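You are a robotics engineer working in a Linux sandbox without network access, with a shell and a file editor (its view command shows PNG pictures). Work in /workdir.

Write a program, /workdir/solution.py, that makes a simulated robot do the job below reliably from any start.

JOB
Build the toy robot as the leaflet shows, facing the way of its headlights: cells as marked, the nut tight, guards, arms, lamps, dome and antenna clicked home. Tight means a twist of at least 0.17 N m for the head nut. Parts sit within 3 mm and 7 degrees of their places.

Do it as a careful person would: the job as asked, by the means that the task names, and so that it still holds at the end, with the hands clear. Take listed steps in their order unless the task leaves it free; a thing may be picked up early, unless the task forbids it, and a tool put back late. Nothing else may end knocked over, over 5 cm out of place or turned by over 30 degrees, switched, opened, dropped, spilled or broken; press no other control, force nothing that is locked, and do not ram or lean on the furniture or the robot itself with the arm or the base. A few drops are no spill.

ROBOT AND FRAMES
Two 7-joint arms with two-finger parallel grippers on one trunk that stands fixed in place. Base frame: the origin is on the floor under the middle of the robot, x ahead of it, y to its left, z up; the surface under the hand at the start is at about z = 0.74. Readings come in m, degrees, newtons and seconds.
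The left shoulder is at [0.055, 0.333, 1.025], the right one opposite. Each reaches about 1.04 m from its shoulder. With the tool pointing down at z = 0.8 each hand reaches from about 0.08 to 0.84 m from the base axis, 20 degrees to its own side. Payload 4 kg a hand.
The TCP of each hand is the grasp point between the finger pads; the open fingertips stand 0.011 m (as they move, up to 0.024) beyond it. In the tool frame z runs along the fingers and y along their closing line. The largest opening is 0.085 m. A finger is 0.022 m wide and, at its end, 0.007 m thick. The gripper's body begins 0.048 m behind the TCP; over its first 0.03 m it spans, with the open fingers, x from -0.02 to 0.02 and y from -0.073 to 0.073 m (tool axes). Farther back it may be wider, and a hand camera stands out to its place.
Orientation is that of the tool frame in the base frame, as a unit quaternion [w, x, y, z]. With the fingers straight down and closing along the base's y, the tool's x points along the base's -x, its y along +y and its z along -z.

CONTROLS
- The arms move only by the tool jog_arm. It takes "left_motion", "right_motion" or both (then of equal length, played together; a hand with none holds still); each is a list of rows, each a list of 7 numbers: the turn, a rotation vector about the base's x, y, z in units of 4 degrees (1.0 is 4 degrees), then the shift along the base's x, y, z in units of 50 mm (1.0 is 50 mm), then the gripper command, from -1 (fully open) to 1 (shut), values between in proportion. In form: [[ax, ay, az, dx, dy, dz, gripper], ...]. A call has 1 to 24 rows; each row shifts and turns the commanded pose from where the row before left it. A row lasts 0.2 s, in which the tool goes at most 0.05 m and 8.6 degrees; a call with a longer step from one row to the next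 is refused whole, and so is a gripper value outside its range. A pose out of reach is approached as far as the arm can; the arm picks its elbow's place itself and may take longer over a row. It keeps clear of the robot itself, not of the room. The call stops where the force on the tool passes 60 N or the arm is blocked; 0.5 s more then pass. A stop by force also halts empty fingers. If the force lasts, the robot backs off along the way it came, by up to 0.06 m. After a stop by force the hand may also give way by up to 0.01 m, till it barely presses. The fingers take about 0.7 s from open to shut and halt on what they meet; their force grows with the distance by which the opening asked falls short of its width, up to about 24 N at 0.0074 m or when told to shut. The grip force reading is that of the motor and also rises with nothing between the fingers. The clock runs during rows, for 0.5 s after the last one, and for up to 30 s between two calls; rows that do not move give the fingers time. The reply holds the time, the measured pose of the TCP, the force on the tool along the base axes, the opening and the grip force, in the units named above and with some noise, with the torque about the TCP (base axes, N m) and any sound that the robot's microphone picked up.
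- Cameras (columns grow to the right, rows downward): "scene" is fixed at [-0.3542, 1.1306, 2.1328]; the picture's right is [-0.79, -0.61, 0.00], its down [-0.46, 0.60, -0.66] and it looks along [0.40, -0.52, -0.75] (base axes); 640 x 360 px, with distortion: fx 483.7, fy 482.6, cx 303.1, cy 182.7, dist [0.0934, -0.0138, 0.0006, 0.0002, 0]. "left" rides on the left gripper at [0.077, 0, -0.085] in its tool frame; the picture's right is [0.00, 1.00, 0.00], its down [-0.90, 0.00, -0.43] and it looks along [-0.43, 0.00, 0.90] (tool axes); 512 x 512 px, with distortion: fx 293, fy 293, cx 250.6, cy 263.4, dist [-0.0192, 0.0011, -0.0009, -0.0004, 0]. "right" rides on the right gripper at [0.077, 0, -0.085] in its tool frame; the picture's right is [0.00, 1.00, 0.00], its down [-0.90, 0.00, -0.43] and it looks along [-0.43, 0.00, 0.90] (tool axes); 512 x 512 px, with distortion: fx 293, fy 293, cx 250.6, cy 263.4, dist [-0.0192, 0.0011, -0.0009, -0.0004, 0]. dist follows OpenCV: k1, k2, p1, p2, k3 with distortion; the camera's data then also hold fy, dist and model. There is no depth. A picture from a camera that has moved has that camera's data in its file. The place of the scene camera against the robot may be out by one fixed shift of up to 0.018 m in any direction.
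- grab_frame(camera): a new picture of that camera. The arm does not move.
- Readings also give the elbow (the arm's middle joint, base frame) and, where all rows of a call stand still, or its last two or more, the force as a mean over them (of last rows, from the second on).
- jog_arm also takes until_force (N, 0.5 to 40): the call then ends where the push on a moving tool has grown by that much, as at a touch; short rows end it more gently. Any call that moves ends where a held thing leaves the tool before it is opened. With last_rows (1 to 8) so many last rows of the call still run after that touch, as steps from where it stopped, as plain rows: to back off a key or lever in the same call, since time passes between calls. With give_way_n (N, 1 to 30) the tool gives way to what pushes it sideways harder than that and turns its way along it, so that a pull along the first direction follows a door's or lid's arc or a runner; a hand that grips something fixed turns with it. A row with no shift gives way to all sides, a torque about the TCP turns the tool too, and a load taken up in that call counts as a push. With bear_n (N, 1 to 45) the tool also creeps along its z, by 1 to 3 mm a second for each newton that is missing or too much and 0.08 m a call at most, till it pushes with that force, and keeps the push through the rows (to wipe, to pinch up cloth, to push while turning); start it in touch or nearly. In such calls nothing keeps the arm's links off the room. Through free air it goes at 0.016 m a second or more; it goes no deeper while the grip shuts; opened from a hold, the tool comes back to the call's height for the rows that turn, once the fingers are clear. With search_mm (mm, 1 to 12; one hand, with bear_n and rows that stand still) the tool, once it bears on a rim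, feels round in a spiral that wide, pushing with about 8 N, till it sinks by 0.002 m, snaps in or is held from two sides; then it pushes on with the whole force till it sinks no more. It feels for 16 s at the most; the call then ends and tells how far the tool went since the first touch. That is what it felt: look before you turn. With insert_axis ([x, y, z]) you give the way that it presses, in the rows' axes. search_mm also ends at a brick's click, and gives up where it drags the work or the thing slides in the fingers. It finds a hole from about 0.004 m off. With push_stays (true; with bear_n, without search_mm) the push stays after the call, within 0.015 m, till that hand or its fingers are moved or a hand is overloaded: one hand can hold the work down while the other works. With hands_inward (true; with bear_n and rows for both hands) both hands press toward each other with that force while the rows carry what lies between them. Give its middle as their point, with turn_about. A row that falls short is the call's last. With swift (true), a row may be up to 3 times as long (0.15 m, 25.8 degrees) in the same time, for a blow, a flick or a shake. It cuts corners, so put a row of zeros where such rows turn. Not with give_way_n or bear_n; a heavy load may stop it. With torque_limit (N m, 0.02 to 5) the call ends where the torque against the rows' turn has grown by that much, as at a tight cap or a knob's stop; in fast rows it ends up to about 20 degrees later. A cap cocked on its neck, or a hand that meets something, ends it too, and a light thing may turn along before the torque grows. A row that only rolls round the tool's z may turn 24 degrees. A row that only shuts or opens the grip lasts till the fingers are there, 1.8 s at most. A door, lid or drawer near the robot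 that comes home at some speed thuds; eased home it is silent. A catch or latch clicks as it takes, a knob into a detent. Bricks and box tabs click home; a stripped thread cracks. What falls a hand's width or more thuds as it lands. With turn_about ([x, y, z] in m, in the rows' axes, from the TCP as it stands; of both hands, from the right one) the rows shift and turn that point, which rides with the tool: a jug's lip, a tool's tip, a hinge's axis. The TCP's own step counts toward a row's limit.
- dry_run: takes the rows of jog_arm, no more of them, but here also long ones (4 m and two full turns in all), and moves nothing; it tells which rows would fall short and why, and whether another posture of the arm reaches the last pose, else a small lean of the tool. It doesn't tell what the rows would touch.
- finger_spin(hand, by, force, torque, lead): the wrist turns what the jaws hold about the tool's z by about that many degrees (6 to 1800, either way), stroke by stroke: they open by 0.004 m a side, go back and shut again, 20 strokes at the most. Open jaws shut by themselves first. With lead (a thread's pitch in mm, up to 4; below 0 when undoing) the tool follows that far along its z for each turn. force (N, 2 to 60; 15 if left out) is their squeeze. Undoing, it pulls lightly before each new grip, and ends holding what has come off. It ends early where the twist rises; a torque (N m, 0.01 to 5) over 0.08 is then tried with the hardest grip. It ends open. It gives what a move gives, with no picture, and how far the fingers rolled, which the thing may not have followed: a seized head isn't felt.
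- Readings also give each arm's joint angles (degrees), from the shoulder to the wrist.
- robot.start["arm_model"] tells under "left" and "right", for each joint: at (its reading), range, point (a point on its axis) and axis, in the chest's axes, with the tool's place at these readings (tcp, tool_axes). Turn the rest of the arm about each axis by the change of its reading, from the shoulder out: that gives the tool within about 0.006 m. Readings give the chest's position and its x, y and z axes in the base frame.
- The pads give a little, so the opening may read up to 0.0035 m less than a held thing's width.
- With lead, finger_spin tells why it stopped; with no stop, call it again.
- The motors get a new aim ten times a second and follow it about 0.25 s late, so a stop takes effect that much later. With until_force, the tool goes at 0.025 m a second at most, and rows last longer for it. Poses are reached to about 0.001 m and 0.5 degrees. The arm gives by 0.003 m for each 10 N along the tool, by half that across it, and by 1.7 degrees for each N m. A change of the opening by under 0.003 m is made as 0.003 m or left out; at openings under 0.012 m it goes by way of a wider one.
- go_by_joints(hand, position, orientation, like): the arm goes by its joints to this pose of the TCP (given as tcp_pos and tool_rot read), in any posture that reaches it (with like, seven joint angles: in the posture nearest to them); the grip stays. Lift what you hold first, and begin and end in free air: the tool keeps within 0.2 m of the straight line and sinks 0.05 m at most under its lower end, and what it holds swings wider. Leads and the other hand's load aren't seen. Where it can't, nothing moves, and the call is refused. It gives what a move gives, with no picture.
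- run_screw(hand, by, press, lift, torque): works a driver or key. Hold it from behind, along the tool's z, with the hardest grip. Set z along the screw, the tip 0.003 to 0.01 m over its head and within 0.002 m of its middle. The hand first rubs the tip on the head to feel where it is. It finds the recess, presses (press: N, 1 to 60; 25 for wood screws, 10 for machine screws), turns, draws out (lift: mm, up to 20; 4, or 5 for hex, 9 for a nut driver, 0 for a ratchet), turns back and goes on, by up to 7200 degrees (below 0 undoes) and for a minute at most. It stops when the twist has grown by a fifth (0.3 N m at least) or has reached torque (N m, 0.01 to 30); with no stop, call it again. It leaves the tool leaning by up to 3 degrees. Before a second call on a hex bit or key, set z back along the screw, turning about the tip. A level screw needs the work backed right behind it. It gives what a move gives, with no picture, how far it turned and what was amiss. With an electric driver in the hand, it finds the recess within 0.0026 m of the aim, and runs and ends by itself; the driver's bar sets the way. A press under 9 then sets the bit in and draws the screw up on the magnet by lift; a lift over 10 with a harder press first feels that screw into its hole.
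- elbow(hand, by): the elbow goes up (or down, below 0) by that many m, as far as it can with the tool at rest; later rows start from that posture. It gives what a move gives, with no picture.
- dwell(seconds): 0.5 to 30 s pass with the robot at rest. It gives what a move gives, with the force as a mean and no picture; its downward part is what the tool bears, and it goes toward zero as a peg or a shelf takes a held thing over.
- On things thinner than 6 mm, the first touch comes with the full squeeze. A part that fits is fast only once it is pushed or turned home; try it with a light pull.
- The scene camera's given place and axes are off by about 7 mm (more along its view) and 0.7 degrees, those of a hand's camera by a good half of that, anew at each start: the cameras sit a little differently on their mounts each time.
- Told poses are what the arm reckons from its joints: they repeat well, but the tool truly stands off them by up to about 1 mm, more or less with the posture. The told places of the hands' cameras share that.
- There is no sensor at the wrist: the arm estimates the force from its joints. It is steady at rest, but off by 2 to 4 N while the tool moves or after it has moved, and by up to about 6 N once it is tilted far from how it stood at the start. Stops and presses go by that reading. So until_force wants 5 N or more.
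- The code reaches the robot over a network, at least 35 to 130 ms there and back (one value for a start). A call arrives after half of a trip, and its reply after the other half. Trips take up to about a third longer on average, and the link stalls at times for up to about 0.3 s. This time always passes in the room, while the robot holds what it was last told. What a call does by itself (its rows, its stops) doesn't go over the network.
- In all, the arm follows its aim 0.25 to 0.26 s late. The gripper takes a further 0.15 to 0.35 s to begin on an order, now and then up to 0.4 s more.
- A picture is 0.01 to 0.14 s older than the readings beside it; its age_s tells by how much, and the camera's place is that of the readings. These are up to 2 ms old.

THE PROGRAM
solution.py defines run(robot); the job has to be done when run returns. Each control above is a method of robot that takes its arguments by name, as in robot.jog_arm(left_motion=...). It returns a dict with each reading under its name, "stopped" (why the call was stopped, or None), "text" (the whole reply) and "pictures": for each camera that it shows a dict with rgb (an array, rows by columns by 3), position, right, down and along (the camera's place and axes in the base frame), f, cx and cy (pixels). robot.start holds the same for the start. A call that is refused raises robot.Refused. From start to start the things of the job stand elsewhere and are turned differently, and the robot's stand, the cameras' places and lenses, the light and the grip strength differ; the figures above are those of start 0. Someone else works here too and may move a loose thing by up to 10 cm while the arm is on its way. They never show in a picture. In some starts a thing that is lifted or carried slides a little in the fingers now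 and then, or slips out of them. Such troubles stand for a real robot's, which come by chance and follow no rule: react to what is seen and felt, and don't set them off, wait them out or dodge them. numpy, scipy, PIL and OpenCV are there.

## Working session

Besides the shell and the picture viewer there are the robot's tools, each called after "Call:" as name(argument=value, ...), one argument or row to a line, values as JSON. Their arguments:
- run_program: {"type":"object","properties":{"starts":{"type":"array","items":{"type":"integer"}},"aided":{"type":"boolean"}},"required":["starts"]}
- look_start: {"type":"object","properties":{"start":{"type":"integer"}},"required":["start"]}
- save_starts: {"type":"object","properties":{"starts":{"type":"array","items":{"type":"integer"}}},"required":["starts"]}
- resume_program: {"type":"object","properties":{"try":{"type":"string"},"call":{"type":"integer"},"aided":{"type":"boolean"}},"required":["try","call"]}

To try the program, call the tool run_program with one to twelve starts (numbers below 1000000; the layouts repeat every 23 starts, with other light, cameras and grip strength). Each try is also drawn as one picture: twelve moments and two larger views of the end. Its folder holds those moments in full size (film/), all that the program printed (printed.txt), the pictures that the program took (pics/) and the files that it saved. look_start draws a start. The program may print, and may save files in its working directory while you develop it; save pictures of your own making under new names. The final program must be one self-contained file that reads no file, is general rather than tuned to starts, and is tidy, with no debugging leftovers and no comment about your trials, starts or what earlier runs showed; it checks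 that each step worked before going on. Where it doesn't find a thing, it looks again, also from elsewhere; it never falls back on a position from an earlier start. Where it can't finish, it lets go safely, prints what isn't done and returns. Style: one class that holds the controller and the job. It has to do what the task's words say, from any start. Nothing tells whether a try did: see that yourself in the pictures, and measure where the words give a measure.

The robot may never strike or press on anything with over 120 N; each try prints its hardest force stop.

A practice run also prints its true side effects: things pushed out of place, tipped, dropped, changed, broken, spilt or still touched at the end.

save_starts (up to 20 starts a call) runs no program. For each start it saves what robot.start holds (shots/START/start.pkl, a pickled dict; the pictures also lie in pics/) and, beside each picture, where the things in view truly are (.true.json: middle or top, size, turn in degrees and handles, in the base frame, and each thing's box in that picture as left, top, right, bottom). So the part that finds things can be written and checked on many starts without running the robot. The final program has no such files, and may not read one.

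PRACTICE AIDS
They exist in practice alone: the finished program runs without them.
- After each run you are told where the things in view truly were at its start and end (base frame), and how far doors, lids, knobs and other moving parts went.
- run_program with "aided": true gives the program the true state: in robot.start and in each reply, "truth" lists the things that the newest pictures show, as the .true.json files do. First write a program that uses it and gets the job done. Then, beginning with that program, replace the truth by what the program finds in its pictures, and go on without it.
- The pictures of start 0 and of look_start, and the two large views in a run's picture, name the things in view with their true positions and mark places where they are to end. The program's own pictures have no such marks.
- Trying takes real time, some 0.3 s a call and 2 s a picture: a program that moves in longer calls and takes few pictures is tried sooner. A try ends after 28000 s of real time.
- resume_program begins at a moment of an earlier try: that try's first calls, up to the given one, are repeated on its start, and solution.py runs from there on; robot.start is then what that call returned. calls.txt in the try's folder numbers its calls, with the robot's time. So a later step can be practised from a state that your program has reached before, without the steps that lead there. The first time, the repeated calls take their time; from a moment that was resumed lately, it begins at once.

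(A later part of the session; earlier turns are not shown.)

Call:
run_program(
  starts=[230,232,233,238,239,240,241,243,247,249,250,252],
)

```text
start 230: the program ran to its end; ended at 1610 s after 873 calls; force stops 0; side effects: none; picture: runs/025_start230/film.png
truly, at the start (base frame, m): robot drive base middle [0.458, 0.123, 0.857], turned -3.0 degrees; round cell middle [0.269, 0.569, 0.761], turned 95.0 degrees; round cell middle [0.371, 0.311, 0.761], turned 42.0 degrees; battery cover middle [0.379, 0.505, 0.765], turned -73.0 degrees; waist ring middle [0.483, 0.588, 0.753], turned -32.0 degrees; robot torso middle [0.453, 0.33, 0.782], turned -90.0 degrees; chest panel middle [0.273, 0.3, 0.775], turned -90.0 degrees; robot backpack middle [0.387, -0.044, 0.773], turned -173.0 degrees; neck ring middle [0.321, 0.13, 0.754], turned -93.0 degrees; robot head middle [0.502, 0.464, 0.77], turned -10.0 degrees; robot claw middle [0.522, -0.247, 0.753], turned -46.0 degrees; robot claw middle [0.354, -0.141, 0.754], turned -163.0 degrees; track guard middle [0.312, 0.011, 0.754], turned 94.0 degrees; track guard middle [0.504, -0.106, 0.754], turned -163.0 degrees; head nut middle [0.225, 0.302, 0.749], turned 122.0 degrees; robot arm middle [0.226, -0.108, 0.757], turned -21.0 degrees
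truly, at the end (base frame, m): robot drive base middle [0.458, 0.123, 0.857], turned -3.0 degrees; battery cover middle [0.458, 0.123, 0.805], turned -3.0 degrees; robot torso middle [0.458, 0.124, 0.874], turned -2.0 degrees; robot backpack middle [0.46, 0.161, 0.877], turned -2.0 degrees; neck ring middle [0.458, 0.124, 0.914], turned 170.0 degrees; robot head middle [0.458, 0.123, 0.942], turned -3.0 degrees; robot claw middle [0.403, 0.048, 0.9], turned -1.0 degrees; robot claw middle [0.507, 0.043, 0.9], turned -2.0 degrees; track guard middle [0.401, 0.126, 0.795], turned -3.0 degrees; track guard middle [0.515, 0.12, 0.795], turned -3.0 degrees; robot arm middle [0.405, 0.095, 0.896], turned -2.0 degrees; red ear lamp middle [0.422, 0.125, 0.954], turned 156.0 degrees; robot arm middle [0.509, 0.091, 0.896], turned -2.0 degrees; green ear lamp middle [0.494, 0.121, 0.954], turned 1.0 degrees; head dome middle [0.458, 0.123, 0.975], turned -91.0 degrees; robot antenna middle [0.46, 0.167, 0.936], turned -63.0 degrees
The toy robot is built.

start 232: the program ran to its end; ended at 1956 s after 1048 calls; force stops 0; side effects: none; picture: runs/025_start232/film.png
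truly, at the start (base frame, m): robot drive base middle [0.631, 0.188, 0.857], turned 90.0 degrees; round cell middle [0.381, 0.584, 0.753], turned -145.0 degrees; round cell middle [0.389, 0.407, 0.761], turned 148.0 degrees; battery cover middle [0.486, 0.534, 0.765], turned 3.0 degrees; waist ring middle [0.509, 0.261, 0.757], turned -166.0 degrees; robot torso middle [0.629, 0.314, 0.782], turned 14.0 degrees; chest panel middle [0.423, 0.3, 0.775], turned -90.0 degrees; robot backpack middle [0.579, -0.281, 0.773], turned -124.0 degrees; neck ring middle [0.381, 0.282, 0.752], turned 142.0 degrees; robot head middle [0.562, 0.443, 0.77], turned -23.0 degrees; robot claw middle [0.518, -0.177, 0.754], turned 70.0 degrees; robot claw middle [0.671, 0.001, 0.753], turned -104.0 degrees; track guard middle [0.42, 0.076, 0.754], turned -38.0 degrees; track guard middle [0.567, -0.01, 0.754], turned 154.0 degrees; head nut middle [0.665, 0.429, 0.757], turned -81.0 degrees; robot arm middle [0.597, -0.12, 0.759], turned -90.0 degrees
truly, at the end (base frame, m): robot drive base middle [0.632, 0.189, 0.857], turned 90.0 degrees; battery cover middle [0.632, 0.189, 0.805], turned 90.0 degrees; waist ring middle [0.632, 0.19, 0.831], turned 40.0 degrees; robot torso middle [0.632, 0.189, 0.874], turned 91.0 degrees; chest panel middle [0.657, 0.19, 0.879], turned 91.0 degrees; robot backpack middle [0.594, 0.189, 0.877], turned 91.0 degrees; robot head middle [0.632, 0.189, 0.942], turned 90.0 degrees; robot claw middle [0.708, 0.243, 0.9], turned 92.0 degrees; robot claw middle [0.711, 0.139, 0.9], turned 92.0 degrees; track guard middle [0.632, 0.246, 0.795], turned 90.0 degrees; track guard middle [0.632, 0.132, 0.795], turned 90.0 degrees; robot arm middle [0.661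, 0.242, 0.896], turned 91.0 degrees; red ear lamp middle [0.632, 0.152, 0.954], turned 65.0 degrees; robot arm middle [0.664, 0.138, 0.896], turned 91.0 degrees; green ear lamp middle [0.632, 0.225, 0.954], turned 114.0 degrees; head dome middle [0.632, 0.189, 0.975], turned -118.0 degrees
left arm: the fingers missed the arm
left arm: the arm lies otherwise than planned
left arm: the arm lies otherwise than planned
green lamp: no hand can fit the green lamp as it lies
red lamp: the red lamp has shifted too far in the fingers
The toy robot is built.

start 233: the program ran to its end; ended at 1765 s after 972 calls; force stops 0; side effects: none; picture: runs/025_start233/film.png
truly, at the start (base frame, m): robot drive base middle [0.633, 0.058, 0.857], turned 92.0 degrees; round cell middle [0.369, 0.329, 0.753], turned -86.0 degrees; round cell middle [0.618, 0.363, 0.761], turned -178.0 degrees; battery cover middle [0.445, 0.442, 0.763], turned -60.0 degrees; waist ring middle [0.567, 0.427, 0.755], turned -148.0 degrees; robot torso middle [0.637, 0.248, 0.782], turned 176.0 degrees; chest panel middle [0.423, 0.15, 0.775], turned -90.0 degrees; robot backpack middle [0.588, -0.262, 0.773], turned 104.0 degrees; neck ring middle [0.431, 0.329, 0.754], turned 12.0 degrees; robot head middle [0.51, 0.192, 0.77], turned -117.0 degrees; robot claw middle [0.395, 0.052, 0.754], turned -148.0 degrees; robot claw middle [0.37, -0.197, 0.746], turned -157.0 degrees; track guard middle [0.588, -0.14, 0.754], turned -90.0 degrees; track guard middle [0.588, -0.2, 0.754], turned -90.0 degrees; head nut middle [0.451, -0.043, 0.757], turned 25.0 degrees; robot arm middle [0.692, -0.368, 0.75], turned 100.0 degrees
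truly, at the end (base frame, m): robot drive base middle [0.634, 0.058, 0.857], turned 92.0 degrees; battery cover middle [0.634, 0.058, 0.805], turned 92.0 degrees; robot torso middle [0.634, 0.058, 0.874], turned 92.0 degrees; chest panel middle [0.659, 0.058, 0.879], turned 92.0 degrees; robot backpack middle [0.596, 0.057, 0.877], turned 92.0 degrees; robot head middle [0.634, 0.057, 0.942], turned 91.0 degrees; robot claw middle [0.71, 0.112, 0.9], turned 92.0 degrees; robot claw middle [0.713, 0.008, 0.9], turned 92.0 degrees; track guard middle [0.632, 0.115, 0.795], turned 92.0 degrees; track guard middle [0.635, 0.001, 0.795], turned 92.0 degrees; robot arm middle [0.666, 0.007, 0.896], turned 92.0 degrees; red ear lamp middle [0.635, 0.021, 0.954], turned -87.0 degrees; robot arm middle [0.663, 0.111, 0.896], turned 92.0 degrees; green ear lamp middle [0.633, 0.094, 0.954], turned 92.0 degrees; head dome middle [0.634, 0.057, 0.975], turned -105.0 degrees; robot antenna middle [0.59, 0.057, 0.936], turned 134.0 degrees
waist ring: the waist ring is not where it was
The toy robot is built.

start 238: the program ran to its end; ended at 1636 s after 929 calls; force stops 0; side effects: none; picture: runs/025_start238/film.png
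truly, at the start (base frame, m): robot drive base middle [0.568, 0.09, 0.857], turned -90.0 degrees; round cell middle [0.398, 0.66, 0.753], turned 9.0 degrees; round cell middle [0.505, 0.243, 0.761], turned -21.0 degrees; battery cover middle [0.572, 0.413, 0.765], turned -163.0 degrees; waist ring middle [0.452, 0.331, 0.757], turned -165.0 degrees; robot torso middle [0.625, 0.308, 0.782], turned 166.0 degrees; chest panel middle [0.423, 0.25, 0.775], turned -90.0 degrees; robot backpack middle [0.378, -0.262, 0.771], turned 142.0 degrees; neck ring middle [0.369, 0.027, 0.746], turned -94.0 degrees; robot head middle [0.639, 0.526, 0.769], turned 68.0 degrees; robot claw middle [0.464, -0.34, 0.754], turned -64.0 degrees; robot claw middle [0.38, -0.104, 0.752], turned -132.0 degrees; track guard middle [0.599, -0.04, 0.754], turned 99.0 degrees; track guard middle [0.522, -0.153, 0.754], turned 165.0 degrees; head nut middle [0.454, -0.005, 0.757], turned -118.0 degrees; robot arm middle [0.609, -0.162, 0.759], turned 66.0 degrees
truly, at the end (base frame, m): robot drive base middle [0.569, 0.09, 0.857], turned -90.0 degrees; battery cover middle [0.568, 0.09, 0.805], turned -90.0 degrees; robot torso middle [0.568, 0.09, 0.874], turned -89.0 degrees; chest panel middle [0.543, 0.09, 0.879], turned -89.0 degrees; robot backpack middle [0.606, 0.091, 0.877], turned -89.0 degrees; robot head middle [0.569, 0.09, 0.942], turned -90.0 degrees; robot claw middle [0.489, 0.14, 0.9], turned -89.0 degrees; robot claw middle [0.492, 0.036, 0.9], turned -87.0 degrees; track guard middle [0.569, 0.147, 0.795], turned -90.0 degrees; track guard middle [0.568, 0.033, 0.795], turned -90.0 degrees; robot arm middle [0.537, 0.141, 0.896], turned -89.0 degrees; red ear lamp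 middle [0.569, 0.126, 0.954], turned 116.0 degrees; robot arm middle [0.539, 0.037, 0.896], turned -89.0 degrees; head dome middle [0.569, 0.09, 0.975], turned 108.0 degrees; robot antenna middle [0.612, 0.091, 0.936], turned -28.0 degrees; white plug middle [0.534, 0.811, 0.746], turned 1.0 degrees
green lamp: the green lamp has shifted too far in the fingers
green lamp: the green lamp has shifted too far in the fingers
The toy robot is built.

start 239: the program ran to its end; ended at 1518 s after 873 calls; force stops 0; side effects: none; picture: runs/025_start239/film.png
truly, at the start (base frame, m): robot drive base middle [0.519, 0.162, 0.857], turned 71.0 degrees; round cell middle [0.305, 0.588, 0.758], turned 96.0 degrees; round cell middle [0.39, 0.198, 0.761], turned 28.0 degrees; battery cover middle [0.438, 0.509, 0.765], turned -96.0 degrees; waist ring middle [0.278, 0.439, 0.755], turned 137.0 degrees; robot torso middle [0.509, 0.375, 0.782], turned 33.0 degrees; chest panel middle [0.323, 0.3, 0.775], turned -90.0 degrees; robot backpack middle [0.37, -0.009, 0.773], turned -12.0 degrees; neck ring middle [0.278, 0.51, 0.751], turned 55.0 degrees; robot head middle [0.517, 0.568, 0.77], turned 93.0 degrees; robot claw middle [0.341, 0.052, 0.754], turned 28.0 degrees; robot claw middle [0.272, 0.163, 0.751], turned 55.0 degrees; track guard middle [0.356, -0.144, 0.754], turned -175.0 degrees; track guard middle [0.502, -0.038, 0.754], turned -81.0 degrees; head nut middle [0.356, 0.437, 0.757], turned -108.0 degrees; robot arm middle [0.557, -0.203, 0.759], turned -177.0 degrees
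truly, at the end (base frame, m): robot drive base middle [0.52, 0.163, 0.857], turned 71.0 degrees; battery cover middle [0.52, 0.163, 0.805], turned -109.0 degrees; waist ring middle [0.52, 0.163, 0.831], turned -153.0 degrees; robot torso middle [0.52, 0.163, 0.874], turned 71.0 degrees; chest panel middle [0.544, 0.155, 0.879], turned 71.0 degrees; robot backpack middle [0.484, 0.176, 0.877], turned 71.0 degrees; neck ring middle [0.519, 0.163, 0.914], turned 65.0 degrees; robot head middle [0.52, 0.163, 0.942], turned 71.0 degrees; robot claw middle [0.611, 0.187, 0.9], turned 71.0 degrees; robot claw middle [0.576, 0.088, 0.9], turned 70.0 degrees; track guard middle [0.501, 0.109, 0.795], turned -109.0 degrees; track guard middle [0.539, 0.217, 0.795], turned 71.0 degrees; robot arm middle [0.566, 0.202, 0.896], turned 71.0 degrees; red ear lamp middle [0.508, 0.129, 0.954], turned -122.0 degrees; robot arm middle [0.532, 0.104, 0.896], turned 71.0 degrees; green ear lamp middle [0.532, 0.198, 0.954], turned 112.0 degrees
The toy robot is built.

start 240: the program ran to its end; ended at 1595 s after 883 calls; force stops 0; side effects: none; picture: runs/025_start240/film.png
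truly, at the start (base frame, m): robot drive base middle [0.463, 0.03, 0.857], turned -72.0 degrees; round cell middle [0.344, 0.532, 0.753], turned -21.0 degrees; round cell middle [0.596, 0.201, 0.753], turned -98.0 degrees; battery cover middle [0.342, 0.25, 0.765], turned 119.0 degrees; waist ring middle [0.433, 0.228, 0.757], turned -10.0 degrees; robot torso middle [0.487, 0.356, 0.782], turned -26.0 degrees; chest panel middle [0.273, 0.2, 0.775], turned -90.0 degrees; robot backpack middle [0.359, -0.388, 0.773], turned 47.0 degrees; neck ring middle [0.229, 0.472, 0.751], turned -92.0 degrees; robot head middle [0.444, 0.491, 0.767], turned -78.0 degrees; robot claw middle [0.247, -0.151, 0.754], turned -118.0 degrees; robot claw middle [0.336, -0.238, 0.754], turned -46.0 degrees; track guard middle [0.421, -0.149, 0.754], turned -170.0 degrees; track guard middle [0.261, 0.021, 0.754], turned -116.0 degrees; head nut middle [0.218, 0.131, 0.752], turned 88.0 degrees; robot arm middle [0.52, -0.17, 0.758], turned 103.0 degrees
truly, at the end (base frame, m): robot drive base middle [0.463, 0.03, 0.857], turned -72.0 degrees; battery cover middle [0.463, 0.03, 0.805], turned 108.0 degrees; waist ring middle [0.464, 0.029, 0.831], turned 113.0 degrees; robot torso middle [0.463, 0.03, 0.874], turned -73.0 degrees; chest panel middle [0.439, 0.022, 0.879], turned -73.0 degrees; robot backpack middle [0.5, 0.04, 0.877], turned -73.0 degrees; neck ring middle [0.463, 0.03, 0.914], turned -70.0 degrees; robot head middle [0.463, 0.03, 0.942], turned -72.0 degrees; robot claw middle [0.404, -0.043, 0.9], turned -73.0 degrees; robot claw middle [0.373, 0.056, 0.9], turned -74.0 degrees; track guard middle [0.446, 0.084, 0.795], turned 108.0 degrees; track guard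 middle [0.481, -0.024, 0.795], turned 108.0 degrees; head nut middle [0.463, 0.03, 0.967], turned -143.0 degrees; robot arm middle [0.419, 0.07, 0.896], turned -73.0 degrees; red ear lamp middle [0.452, 0.065, 0.954], turned 78.0 degrees; robot arm middle [0.449, -0.029, 0.896], turned -73.0 degrees
The toy robot is built.

start 241: the program ran to its end; ended at 1602 s after 925 calls; force stops 0; side effects: none; picture: runs/025_start241/film.png
truly, at the start (base frame, m): robot drive base middle [0.53, 0.134, 0.857], turned 94.0 degrees; round cell middle [0.362, 0.549, 0.761], turned -69.0 degrees; round cell middle [0.412, 0.183, 0.761], turned -44.0 degrees; battery cover middle [0.284, 0.415, 0.765], turned 91.0 degrees; waist ring middle [0.43, 0.593, 0.749], turned -90.0 degrees; robot torso middle [0.497, 0.387, 0.782], turned 98.0 degrees; chest panel middle [0.324, 0.294, 0.775], turned -90.0 degrees; robot backpack middle [0.529, -0.239, 0.773], turned -120.0 degrees; neck ring middle [0.404, 0.284, 0.754], turned -90.0 degrees; robot head middle [0.52, 0.581, 0.767], turned 3.0 degrees; robot claw middle [0.286, 0.106, 0.753], turned 119.0 degrees; robot claw middle [0.545, -0.095, 0.754], turned -161.0 degrees; track guard middle [0.286, -0.173, 0.753], turned 164.0 degrees; track guard middle [0.354, 0.003, 0.754], turned -178.0 degrees; head nut middle [0.586, 0.313, 0.752], turned -90.0 degrees; robot arm middle [0.423, -0.127, 0.759], turned 169.0 degrees
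truly, at the end (base frame, m): robot drive base middle [0.531, 0.135, 0.857], turned 93.0 degrees; battery cover middle [0.531, 0.136, 0.805], turned 93.0 degrees; waist ring middle [0.53, 0.135, 0.831], turned -1.0 degrees; robot torso middle [0.531, 0.136, 0.874], turned 93.0 degrees; chest panel middle [0.556, 0.137, 0.879], turned 93.0 degrees; robot backpack middle [0.493, 0.134, 0.877], turned 93.0 degrees; neck ring middle [0.531, 0.135, 0.914], turned -96.0 degrees; robot head middle [0.531, 0.135, 0.942], turned 93.0 degrees; robot claw middle [0.612, 0.088, 0.9], turned 93.0 degrees; robot claw middle [0.606, 0.191, 0.9], turned 93.0 degrees; track guard middle [0.534, 0.078, 0.795], turned -87.0 degrees; track guard middle [0.528, 0.192, 0.795], turned -87.0 degrees; robot arm middle [0.559, 0.189, 0.896], turned 93.0 degrees; robot arm middle [0.564, 0.085, 0.896], turned 93.0 degrees; green ear lamp middle [0.529, 0.172, 0.954], turned 101.0 degrees; head dome middle [0.531, 0.135, 0.975], turned -77.0 degrees
head: the head is not where it was
The toy robot is built.

start 243: the program ran to its end; ended at 1429 s after 681 calls; force stops 0; side effects: none; picture: runs/025_start243/film.png
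truly, at the start (base frame, m): robot drive base middle [0.518, 0.14, 0.857], turned -90.0 degrees; round cell middle [0.465, 0.432, 0.761], turned 59.0 degrees; round cell middle [0.374, 0.385, 0.761], turned -4.0 degrees; battery cover middle [0.473, 0.576, 0.764], turned 93.0 degrees; waist ring middle [0.46, 0.303, 0.757], turned 42.0 degrees; robot torso middle [0.582, 0.318, 0.782], turned -156.0 degrees; chest panel middle [0.373, 0.3, 0.775], turned -90.0 degrees; robot backpack middle [0.643, -0.083, 0.768], turned 15.0 degrees; neck ring middle [0.321, 0.225, 0.75], turned -56.0 degrees; robot head middle [0.591, 0.537, 0.77], turned 142.0 degrees; robot claw middle [0.427, -0.309, 0.75], turned 129.0 degrees; robot claw middle [0.35, -0.097, 0.754], turned -176.0 degrees; track guard middle [0.569, 0.015, 0.754], turned 109.0 degrees; track guard middle [0.538, -0.05, 0.754], turned -90.0 degrees; head nut middle [0.356, 0.434, 0.757], turned -52.0 degrees; robot arm middle [0.591, -0.248, 0.759], turned -59.0 degrees
truly, at the end (base frame, m): robot drive base middle [0.405, 0.395, 0.864], turned 79.0 degrees; battery cover middle [0.405, 0.39, 0.812], turned 79.0 degrees; waist ring middle [0.405, 0.393, 0.838], turned -145.0 degrees; robot torso middle [0.406, 0.398, 0.881], turned 79.0 degrees; chest panel middle [0.431, 0.394, 0.886], turned 79.0 degrees; robot backpack middle [0.368, 0.406, 0.884], turned 79.0 degrees; neck ring middle [0.407, 0.402, 0.921], turned 91.0 degrees; robot head middle [0.407, 0.405, 0.948], turned 79.0 degrees; robot claw middle [0.427, -0.309, 0.75], turned 129.0 degrees; robot claw middle [0.35, -0.097, 0.754], turned -176.0 degrees; track guard middle [0.393, 0.333, 0.809], turned 79.0 degrees; track guard middle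 [0.415, 0.444, 0.796], turned -101.0 degrees; head nut middle [0.408, 0.408, 0.976], turned -42.0 degrees; robot arm middle [0.591, -0.248, 0.759], turned -59.0 degrees; red ear lamp middle [0.405, 0.288, 0.755], turned 56.0 degrees; robot arm middle [0.463, -0.113, 0.759], turned -118.0 degrees
nut: the toy is not where it was
nut: the toy was not found
nut: the nut slipped out of the fingers
nut: the nut is not where it was
nut: no hand can fit the nut as it lies
nut: no hand can fit the nut as it lies
nut: no hand can fit the nut as it lies
nut: no hand can fit the nut as it lies
nut: no hand can fit the nut as it lies
nut: no hand can fit the nut as it lies
nut: no hand can fit the nut as it lies
nut: no hand can fit the nut as it lies
Not done: nut, left arm, right arm, left claw, right claw, green lamp, red lamp, dome, antenna

start 247: the program ran to its end; ended at 1634 s after 867 calls; force stops 0; side effects: none; picture: runs/025_start247/film.png
truly, at the start (base frame, m): robot drive base middle [0.566, 0.045, 0.857], turned -131.0 degrees; round cell middle [0.468, 0.485, 0.758], turned -91.0 degrees; round cell middle [0.357, 0.458, 0.761], turned 171.0 degrees; battery cover middle [0.463, 0.39, 0.765], turned -90.0 degrees; waist ring middle [0.427, 0.279, 0.757], turned 81.0 degrees; robot torso middle [0.553, 0.23, 0.782], turned -90.0 degrees; chest panel middle [0.373, 0.2, 0.775], turned -90.0 degrees; robot backpack middle [0.506, -0.094, 0.773], turned -13.0 degrees; neck ring middle [0.426, 0.159, 0.754], turned -33.0 degrees; robot head middle [0.563, 0.36, 0.77], turned 123.0 degrees; robot claw middle [0.342, -0.282, 0.754], turned 115.0 degrees; robot claw middle [0.372, -0.396, 0.752], turned -131.0 degrees; track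 guard middle [0.625, -0.187, 0.752], turned 179.0 degrees; track guard middle [0.616, -0.374, 0.754], turned 12.0 degrees; head nut middle [0.347, 0.142, 0.757], turned -66.0 degrees; robot arm middle [0.374, -0.178, 0.759], turned -170.0 degrees
truly, at the end (base frame, m): robot drive base middle [0.567, 0.043, 0.857], turned -128.0 degrees; battery cover middle [0.566, 0.043, 0.805], turned 52.0 degrees; waist ring middle [0.566, 0.042, 0.831], turned -150.0 degrees; robot torso middle [0.567, 0.043, 0.874], turned -128.0 degrees; chest panel middle [0.547, 0.058, 0.879], turned -128.0 degrees; robot head middle [0.567, 0.043, 0.942], turned -128.0 degrees; robot claw middle [0.474, 0.051, 0.9], turned -128.0 degrees; robot claw middle [0.538, 0.132, 0.9], turned -128.0 degrees; track guard middle [0.602, 0.088, 0.795], turned -128.0 degrees; track guard middle [0.531, -0.002, 0.795], turned -128.0 degrees; robot arm middle [0.511, 0.021, 0.896], turned -129.0 degrees; red ear lamp middle [0.589, 0.071, 0.954], turned 55.0 degrees; robot arm middle [0.575, 0.103, 0.896], turned -128.0 degrees; green ear lamp middle [0.544, 0.014, 0.954], turned -104.0 degrees; head dome middle [0.567, 0.043, 0.975], turned 147.0 degrees; robot antenna middle [0.601, 0.016, 0.936], turned -110.0 degrees
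right guard: the guard has slid in the fingers
right arm: no hand can fit the right arm as it lies
The toy robot is built.

start 249: the program ran to its end; ended at 1428 s after 822 calls; force stops 0; side effects: none; picture: runs/025_start249/film.png
truly, at the start (base frame, m): robot drive base middle [0.468, 0.14, 0.857], turned -90.0 degrees; round cell middle [0.399, 0.616, 0.753], turned -113.0 degrees; round cell middle [0.415, 0.277, 0.761], turned 48.0 degrees; battery cover middle [0.34, 0.576, 0.764], turned 16.0 degrees; waist ring middle [0.316, 0.161, 0.757], turned 73.0 degrees; robot torso middle [0.503, 0.33, 0.782], turned -90.0 degrees; chest panel middle [0.323, 0.3, 0.775], turned -90.0 degrees; robot backpack middle [0.472, -0.167, 0.773], turned 28.0 degrees; neck ring middle [0.283, 0.091, 0.752], turned -19.0 degrees; robot head middle [0.544, 0.46, 0.77], turned 136.0 degrees; robot claw middle [0.574, -0.272, 0.752], turned 146.0 degrees; robot claw middle [0.381, -0.011, 0.754], turned 73.0 degrees; track guard middle [0.401, -0.225, 0.754], turned 180.0 degrees; track guard middle [0.51, -0.01, 0.754], turned 173.0 degrees; head nut middle [0.272, -0.013, 0.749], turned 89.0 degrees; robot arm middle [0.454, -0.05, 0.759], turned 10.0 degrees
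truly, at the end (base frame, m): robot drive base middle [0.468, 0.14, 0.857], turned -90.0 degrees; battery cover middle [0.469, 0.14, 0.805], turned -90.0 degrees; robot torso middle [0.469, 0.14, 0.874], turned -90.0 degrees; chest panel middle [0.443, 0.14, 0.879], turned -90.0 degrees; robot backpack middle [0.507, 0.139, 0.877], turned -90.0 degrees; robot head middle [0.468, 0.14, 0.942], turned -90.0 degrees; robot claw middle [0.391, 0.193, 0.9], turned -90.0 degrees; robot claw middle [0.39, 0.088, 0.9], turned -90.0 degrees; track guard middle [0.468, 0.197, 0.795], turned -91.0 degrees; track guard middle [0.468, 0.083, 0.795], turned -90.0 degrees; robot arm middle [0.438, 0.088, 0.896], turned -90.0 degrees; red ear lamp middle [0.469, 0.176, 0.954], turned 91.0 degrees; robot arm middle [0.438, 0.192, 0.896], turned -90.0 degrees; head dome middle [0.468, 0.14, 0.975], turned -122.0 degrees; robot antenna middle [0.512, 0.139, 0.936], turned 105.0 degrees
The toy robot is built.

start 250: the program ran to its end; ended at 833 s after 389 calls; force stops 0; side effects: none; picture: runs/025_start250/film.png
truly, at the start (base frame, m): robot drive base middle [0.673, 0.061, 0.857], turned -65.0 degrees; round cell middle [0.653, 0.369, 0.761], turned 136.0 degrees; round cell middle [0.514, 0.143, 0.761], turned 177.0 degrees; battery cover middle [0.547, 0.444, 0.765], turned -116.0 degrees; waist ring middle [0.545, 0.298, 0.757], turned -60.0 degrees; robot torso middle [0.653, 0.23, 0.782], turned -90.0 degrees; chest panel middle [0.473, 0.2, 0.775], turned -90.0 degrees; robot backpack middle [0.695, -0.375, 0.773], turned -93.0 degrees; neck ring middle [0.432, 0.394, 0.752], turned -153.0 degrees; robot head middle [0.663, 0.448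, 0.77], turned 13.0 degrees; robot claw middle [0.487, 0.087, 0.754], turned -168.0 degrees; robot claw middle [0.683, -0.13, 0.754], turned -80.0 degrees; track guard middle [0.677, -0.058, 0.754], turned -91.0 degrees; track guard middle [0.592, -0.177, 0.754], turned 151.0 degrees; head nut middle [0.42, 0.149, 0.749], turned -19.0 degrees; robot arm middle [0.447, -0.075, 0.758], turned -105.0 degrees
truly, at the end (base frame, m): robot drive base middle [0.674, 0.061, 0.857], turned -65.0 degrees; waist ring middle [0.545, 0.298, 0.757], turned -60.0 degrees; robot torso middle [0.653, 0.23, 0.782], turned -90.0 degrees; robot backpack middle [0.695, -0.376, 0.773], turned -93.0 degrees; neck ring middle [0.432, 0.394, 0.752], turned -153.0 degrees; robot head middle [0.663, 0.448, 0.77], turned 13.0 degrees; robot claw middle [0.487, 0.087, 0.754], turned -168.0 degrees; robot claw middle [0.684, -0.13, 0.754], turned -80.0 degrees; track guard middle [0.698, 0.009, 0.795], turned -65.0 degrees; robot arm middle [0.447, -0.075, 0.758], turned -105.0 degrees; robot arm middle [0.582, -0.409, 0.757], turned -25.0 degrees; green ear lamp middle [0.588, -0.069, 0.755], turned -161.0 degrees; head dome middle [0.45, -0.299, 0.765], turned 146.0 degrees; robot antenna middle [0.508, -0.345, 0.794], turned -90.0 degrees; white plug middle [0.584, 0.761, 0.746], turned 1.0 degrees
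cover: the cover is not on the toy
cover: the cover lies otherwise than planned
cover: the cover lies otherwise than planned
cover: the cover lies otherwise than planned
cover: the cover lies otherwise than planned
cover: the cover lies otherwise than planned
cover: the cover lies otherwise than planned
cover: the cover lies otherwise than planned
cover: the cover lies otherwise than planned
cover: the cover lies otherwise than planned
cover: the cover is not where it was
cover: no hand can fit the cover as it lies
Not done: cover, waist ring, torso, backpack, panel, neck ring, head, nut, left arm, right arm, left claw, right claw, green lamp, red lamp, dome, antenna

start 252: the program ran to its end; ended at 1501 s after 808 calls; force stops 0; side effects: none; picture: runs/025_start252/film.png
truly, at the start (base frame, m): robot drive base middle [0.468, 0.1, 0.857], turned -89.0 degrees; round cell middle [0.273, 0.414, 0.759], turned 11.0 degrees; round cell middle [0.41, 0.205, 0.761], turned 155.0 degrees; battery cover middle [0.405, 0.536, 0.764], turned -44.0 degrees; waist ring middle [0.571, 0.064, 0.756], turned 1.0 degrees; robot torso middle [0.534, 0.235, 0.782], turned 160.0 degrees; chest panel middle [0.321, 0.259, 0.775], turned -89.0 degrees; robot backpack middle [0.327, -0.359, 0.765], turned -69.0 degrees; neck ring middle [0.332, 0.003, 0.754], turned 81.0 degrees; robot head middle [0.464, 0.42, 0.77], turned 32.0 degrees; robot claw middle [0.271, 0.236, 0.75], turned 31.0 degrees; robot claw middle [0.328, -0.134, 0.754], turned -168.0 degrees; track guard middle [0.588, -0.302, 0.752], turned -33.0 degrees; track guard middle [0.496, -0.044, 0.754], turned -39.0 degrees; head nut middle [0.326, 0.313, 0.757], turned 101.0 degrees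; robot arm middle [0.566, -0.147, 0.759], turned -138.0 degrees
truly, at the end (base frame, m): robot drive base middle [0.467, 0.101, 0.857], turned -90.0 degrees; battery cover middle [0.467, 0.101, 0.805], turned 90.0 degrees; robot torso middle [0.468, 0.101, 0.874], turned -89.0 degrees; chest panel middle [0.442, 0.1, 0.879], turned -89.0 degrees; robot backpack middle [0.506, 0.102, 0.877], turned -89.0 degrees; neck ring middle [0.467, 0.101, 0.914], turned -99.0 degrees; robot head middle [0.467, 0.101, 0.942], turned -90.0 degrees; robot claw middle [0.389, 0.152, 0.9], turned -89.0 degrees; robot claw middle [0.39, 0.048, 0.9], turned -90.0 degrees; track guard middle [0.468, 0.044, 0.795], turned -90.0 degrees; track guard middle [0.467, 0.158, 0.795], turned 90.0 degrees; robot arm middle [0.436, 0.153, 0.896], turned -89.0 degrees; robot arm middle [0.438, 0.048, 0.896], turned -89.0 degrees; green ear lamp middle [0.467, 0.064, 0.954], turned -61.0 degrees; head dome middle [0.467, 0.101, 0.975], turned 151.0 degrees; robot antenna middle [0.511, 0.102, 0.936], turned 163.0 degrees
The toy robot is built.
```

```bash
cd /workdir/runs/025_start243; ls; ls pics | wc -l; grep -n "finger_spin" calls.txt | head; wc -l calls.txt; head -5 calls.txt; ls film
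```

```text
calls.txt
film
film.png
pics
printed.txt
solution.py
202
499:499 884.4 s finger_spin
500:500 945.4 s finger_spin
501:501 977.5 s finger_spin
514:514 1059.1 s finger_spin
681 calls.txt
1 1.1 s dwell
2 1.2 s grab_frame
3 2.4 s dwell
4 2.5 s grab_frame
5 4.2 s elbow
00_0s.png
01_40s.png
02_110s.png
03_153s.png
04_219s.png
05_303s.png
06_420s.png
07_584s.png
08_803s.png
09_1059s.png
10_1255s.png
11_1429s.png
```

View /workdir/runs/025_start243/film.png

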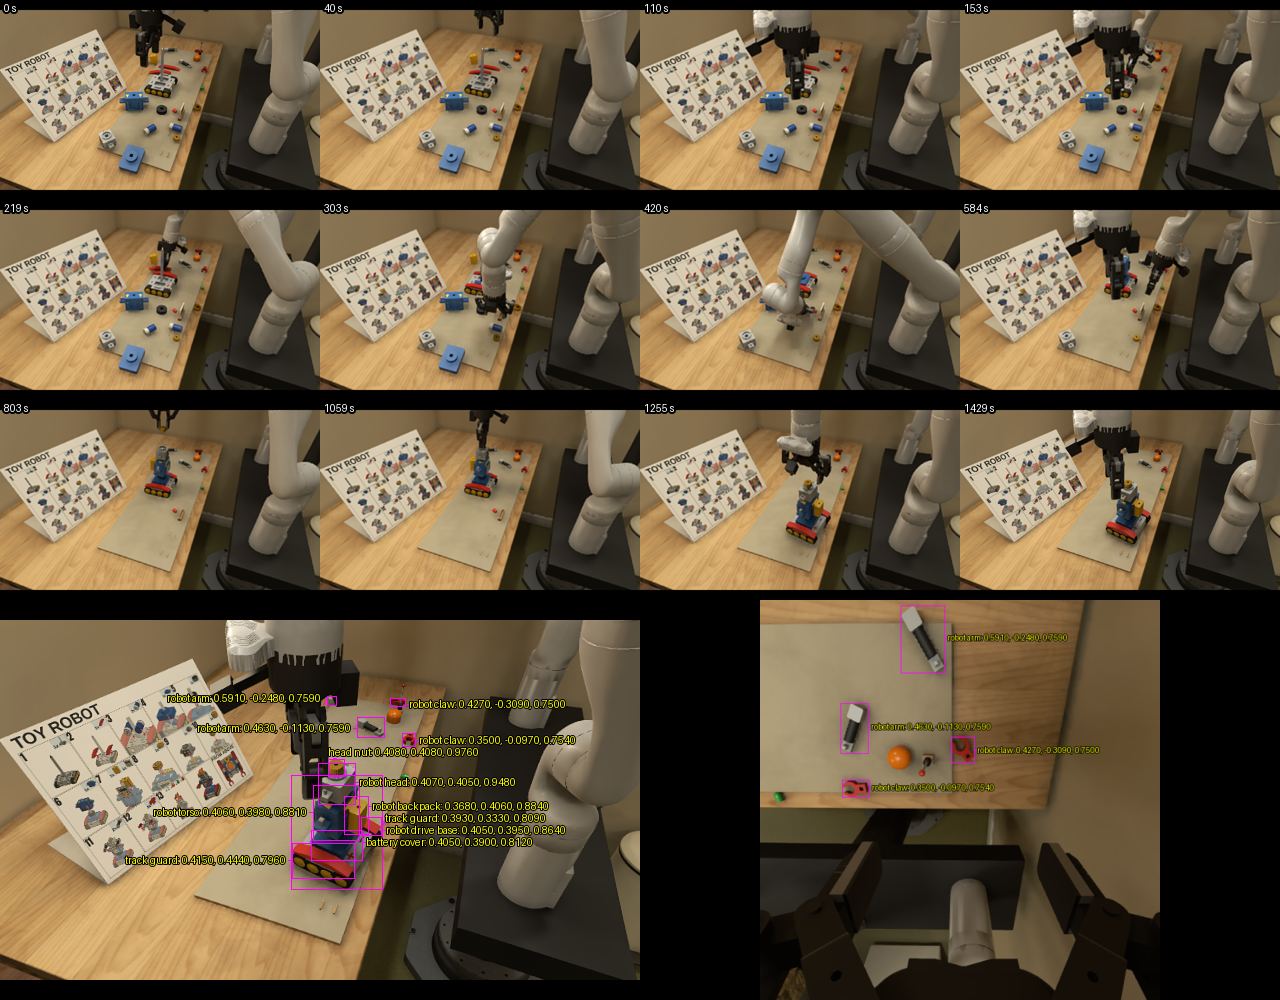

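View /workdir/runs/025_start250/film.png

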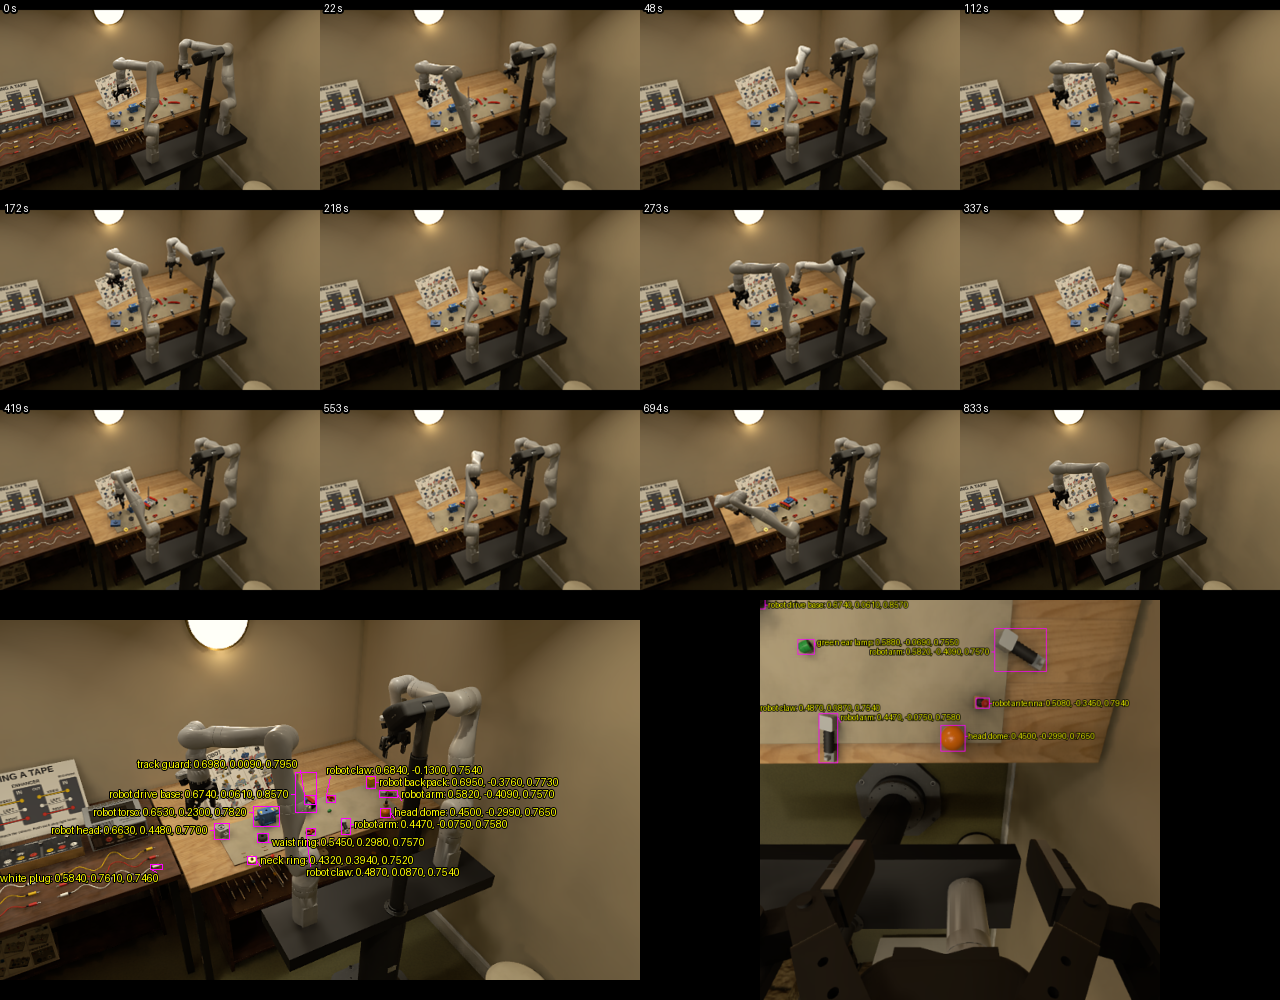

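```bash
cd /workdir/runs/025_start243; sed -n 478,545p calls.txt | tr '\n' ';'; echo; ls pics | grep png | tail -45 | tr '\n' ' '; cat pics/$(ls pics | grep json | tail -1); echo; cd ../025_start250; ls pics | grep png | tr '\n' ' '; grep -n grab calls.txt | tail -42 | tr '\n' ';'
```

```text
478 789.3 s jog_arm;479 791.9 s jog_arm;480 793.3 s jog_arm;481 795.3 s jog_arm;482 799.1 s jog_arm;483 803.2 s jog_arm;484 804.5 s elbow;485 806.5 s jog_arm;486 807.6 s dwell;487 807.8 s grab_frame;488 809.7 s jog_arm;489 810.5 s jog_arm;490 811.4 s jog_arm;491 812.5 s dwell;492 812.6 s grab_frame;493 813.8 s jog_arm;494 814.6 s jog_arm;495 815.5 s jog_arm;496 817.4 s jog_arm;497 818.5 s dwell;498 824.2 s jog_arm;499 884.4 s finger_spin;500 945.4 s finger_spin;501 977.5 s finger_spin;502 979.0 s jog_arm;503 981.2 s jog_arm;504 982.4 s dwell;505 982.5 s grab_frame;506 985.6 s jog_arm;507 987.2 s elbow;508 988.6 s jog_arm;509 991.3 s jog_arm;510 992.1 s jog_arm;511 992.9 s jog_arm;512 993.8 s jog_arm;513 995.0 s jog_arm;514 1059.1 s finger_spin;515 1060.3 s jog_arm;516 1061.8 s jog_arm;517 1062.6 s jog_arm;518 1063.5 s elbow;519 1064.5 s jog_arm;520 1066.3 s jog_arm;521 1075.7 s go_by_joints;522 1080.5 s jog_arm;523 1081.9 s elbow;524 1082.7 s jog_arm;525 1083.8 s dwell;526 1084.0 s grab_frame;527 1087.2 s jog_arm;528 1090.6 s jog_arm;529 1091.8 s dwell;530 1091.9 s grab_frame;531 1095.6 s jog_arm;532 1096.7 s dwell;533 1096.9 s grab_frame;534 1099.7 s jog_arm;535 1100.6 s jog_arm;536 1101.7 s dwell;537 1101.8 s grab_frame;538 1105.6 s jog_arm;539 1106.4 s jog_arm;540 1109.3 s jog_arm;541 1110.5 s dwell;542 1110.6 s grab_frame;543 1123.4 s jog_arm;544 1125.2 s jog_arm;545 1126.3 s dwell;
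451_right.png 464_right.png 469_right.png 479_right.png 488_left.png 502_left.png 508_left.png 518_left.png 524_left.png 535_left.png 540_left.png 555_left.png 577_left.png 581_left.png 584_right.png 588_right.png 593_left.png 598_left.png 604_left.png 608_right.png 613_right.png 618_left.png 624_right.png 628_right.png 634_left.png 638_left.png 643_left.png 647_right.png 651_right.png 657_left.png 663_left.png 669_left.png 673_left.png 679_left.png 686_right.png 690_left.png 696_right.png 700_right.png 706_left.png 710_left.png 714_left.png 718_right.png 723_right.png 728_left.png 734_left.png {"position": [0.5383, 0.238, 1.0347], "right": [-0.9667, -0.2561, -0.0], "down": [-0.2033, 0.7672, 0.6084], "along": [-0.1558, 0.5881, -0.7937], "f": 293.0, "cx": 250.6, "cy": 263.4, "fy": 293.0, "dist": [-0.0192, 0.0011, -0.0009, -0.0004, 0], "model": "radial", "age_s": 0.042}
000_left.png 000_right.png 000_scene.png 002_left.png 004_right.png 013_left.png 020_right.png 025_right.png 033_left.png 039_left.png 046_left.png 056_right.png 063_right.png 071_left.png 076_left.png 079_right.png 085_right.png 096_left.png 111_left.png 118_left.png 123_left.png 136_left.png 145_right.png 154_right.png 164_left.png 179_left.png 185_left.png 197_left.png 202_left.png 215_left.png 220_left.png 228_left.png 235_left.png 241_left.png 249_left.png 265_left.png 270_left.png 279_left.png 285_left.png 300_left.png 306_left.png 317_left.png 326_left.png 334_left.png 339_left.png 346_left.png 351_left.png 356_left.png 362_left.png 367_left.png 371_left.png 380_left.png 387_left.png 393_left.png 400_left.png 406_left.png 411_left.png 415_left.png 422_left.png 78:78 186.8 s grab_frame;91:91 210.6 s grab_frame;97:97 217.7 s grab_frame;102:102 223.5 s grab_frame;113:113 242.3 s grab_frame;121:121 262.0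 s grab_frame;129:129 274.2 s grab_frame;138:138 291.5 s grab_frame;152:152 314.1 s grab_frame;157:157 319.7 s grab_frame;168:168 336.9 s grab_frame;173:173 344.9 s grab_frame;185:185 364.2 s grab_frame;190:190 371.6 s grab_frame;197:197 382.9 s grab_frame;203:203 397.0 s grab_frame;209:209 410.6 s grab_frame;216:216 423.6 s grab_frame;231:231 455.2 s grab_frame;236:236 462.4 s grab_frame;244:244 473.5 s grab_frame;250:250 489.7 s grab_frame;264:264 517.2 s grab_frame;269:269 523.2 s grab_frame;280:280 542.3 s grab_frame;288:288 560.1 s grab_frame;296:296 579.5 s grab_frame;300:300 586.6 s grab_frame;307:307 600.3 s grab_frame;312:312 609.4 s grab_frame;316:316 626.8 s grab_frame;321:321 662.1 s grab_frame;326:326 672.2 s grab_frame;330:330 684.5 s grab_frame;338:338 697.4 s grab_frame;345:345 712.5 s grab_frame;351:351 723.9 s grab_frame;357:357 737.5 s grab_frame;363:363 752.9 s grab_frame;368:368 763.2 s grab_frame;372:372 770.0 s grab_frame;378:378 780.7 s grab_frame;
```

```bash
cd /workdir/runs/025_start243; cat > /workdir/dev/sheet.py <<'EOF'
import sys,cv2,numpy as np,glob
run=sys.argv[1]; size=int(sys.argv[2]); ims=[]
for n in sys.argv[3:]:
    f=glob.glob('/workdir/runs/%s/pics/%03d_*.png'%(run,int(n)))[0]; im=cv2.resize(cv2.imread(f),(size,size),interpolation=cv2.INTER_CUBIC); cv2.putText(im,f.split('/')[-1][:-4],(4,16),0,.55,(0,255,255),1); ims.append(im)
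c=max(1,1536//size); c=min(c,len(ims))
while len(ims)%c: ims.append(np.zeros_like(ims[0]))
cv2.imwrite('/workdir/view/a.png',np.vstack([np.hstack(ims[i:i+c]) for i in range(0,len(ims),c)]))
EOF
for n in 518 524 535 540 555 577; do cat pics/${n}_left.json | cut -c1-150; echo; done; python /workdir/dev/sheet.py 025_start243 512 518 524 535 540 555 577
```

```text
{"position": [0.5177, 0.0636, 1.075], "right": [-1.0, 0.0032, -0.0041], "down": [0.0011, 0.9005, 0.4348], "along": [0.005, 0.4348, -0.9005], "f": 293.

{"position": [0.4346, 0.4319, 0.9201], "right": [0.0128, -0.9996, -0.024], "down": [-0.9009, -0.0219, 0.4335], "along": [-0.4339, 0.016, -0.9008], "f"

{"position": [0.4985, 0.2151, 1.101], "right": [0.9641, 0.2655, 0.0006], "down": [0.2391, -0.8691, 0.433], "along": [0.1155, -0.4174, -0.9014], "f": 2

{"position": [0.4954, 0.223, 1.0807], "right": [0.9647, 0.2631, 0.0053], "down": [0.2253, -0.8361, 0.5002], "along": [0.136, -0.4814, -0.8659], "f": 2

{"position": [0.5717, 0.0757, 1.1255], "right": [-0.6967, -0.7149, -0.0596], "down": [-0.6463, 0.5893, 0.4848], "along": [-0.3115, 0.3762, -0.8726], "

{"position": [0.4633, 0.0874, 1.1015], "right": [-0.7059, 0.7083, -0.0026], "down": [0.6366, 0.6361, 0.4361], "along": [0.3105, 0.3062, -0.8999], "f":
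```

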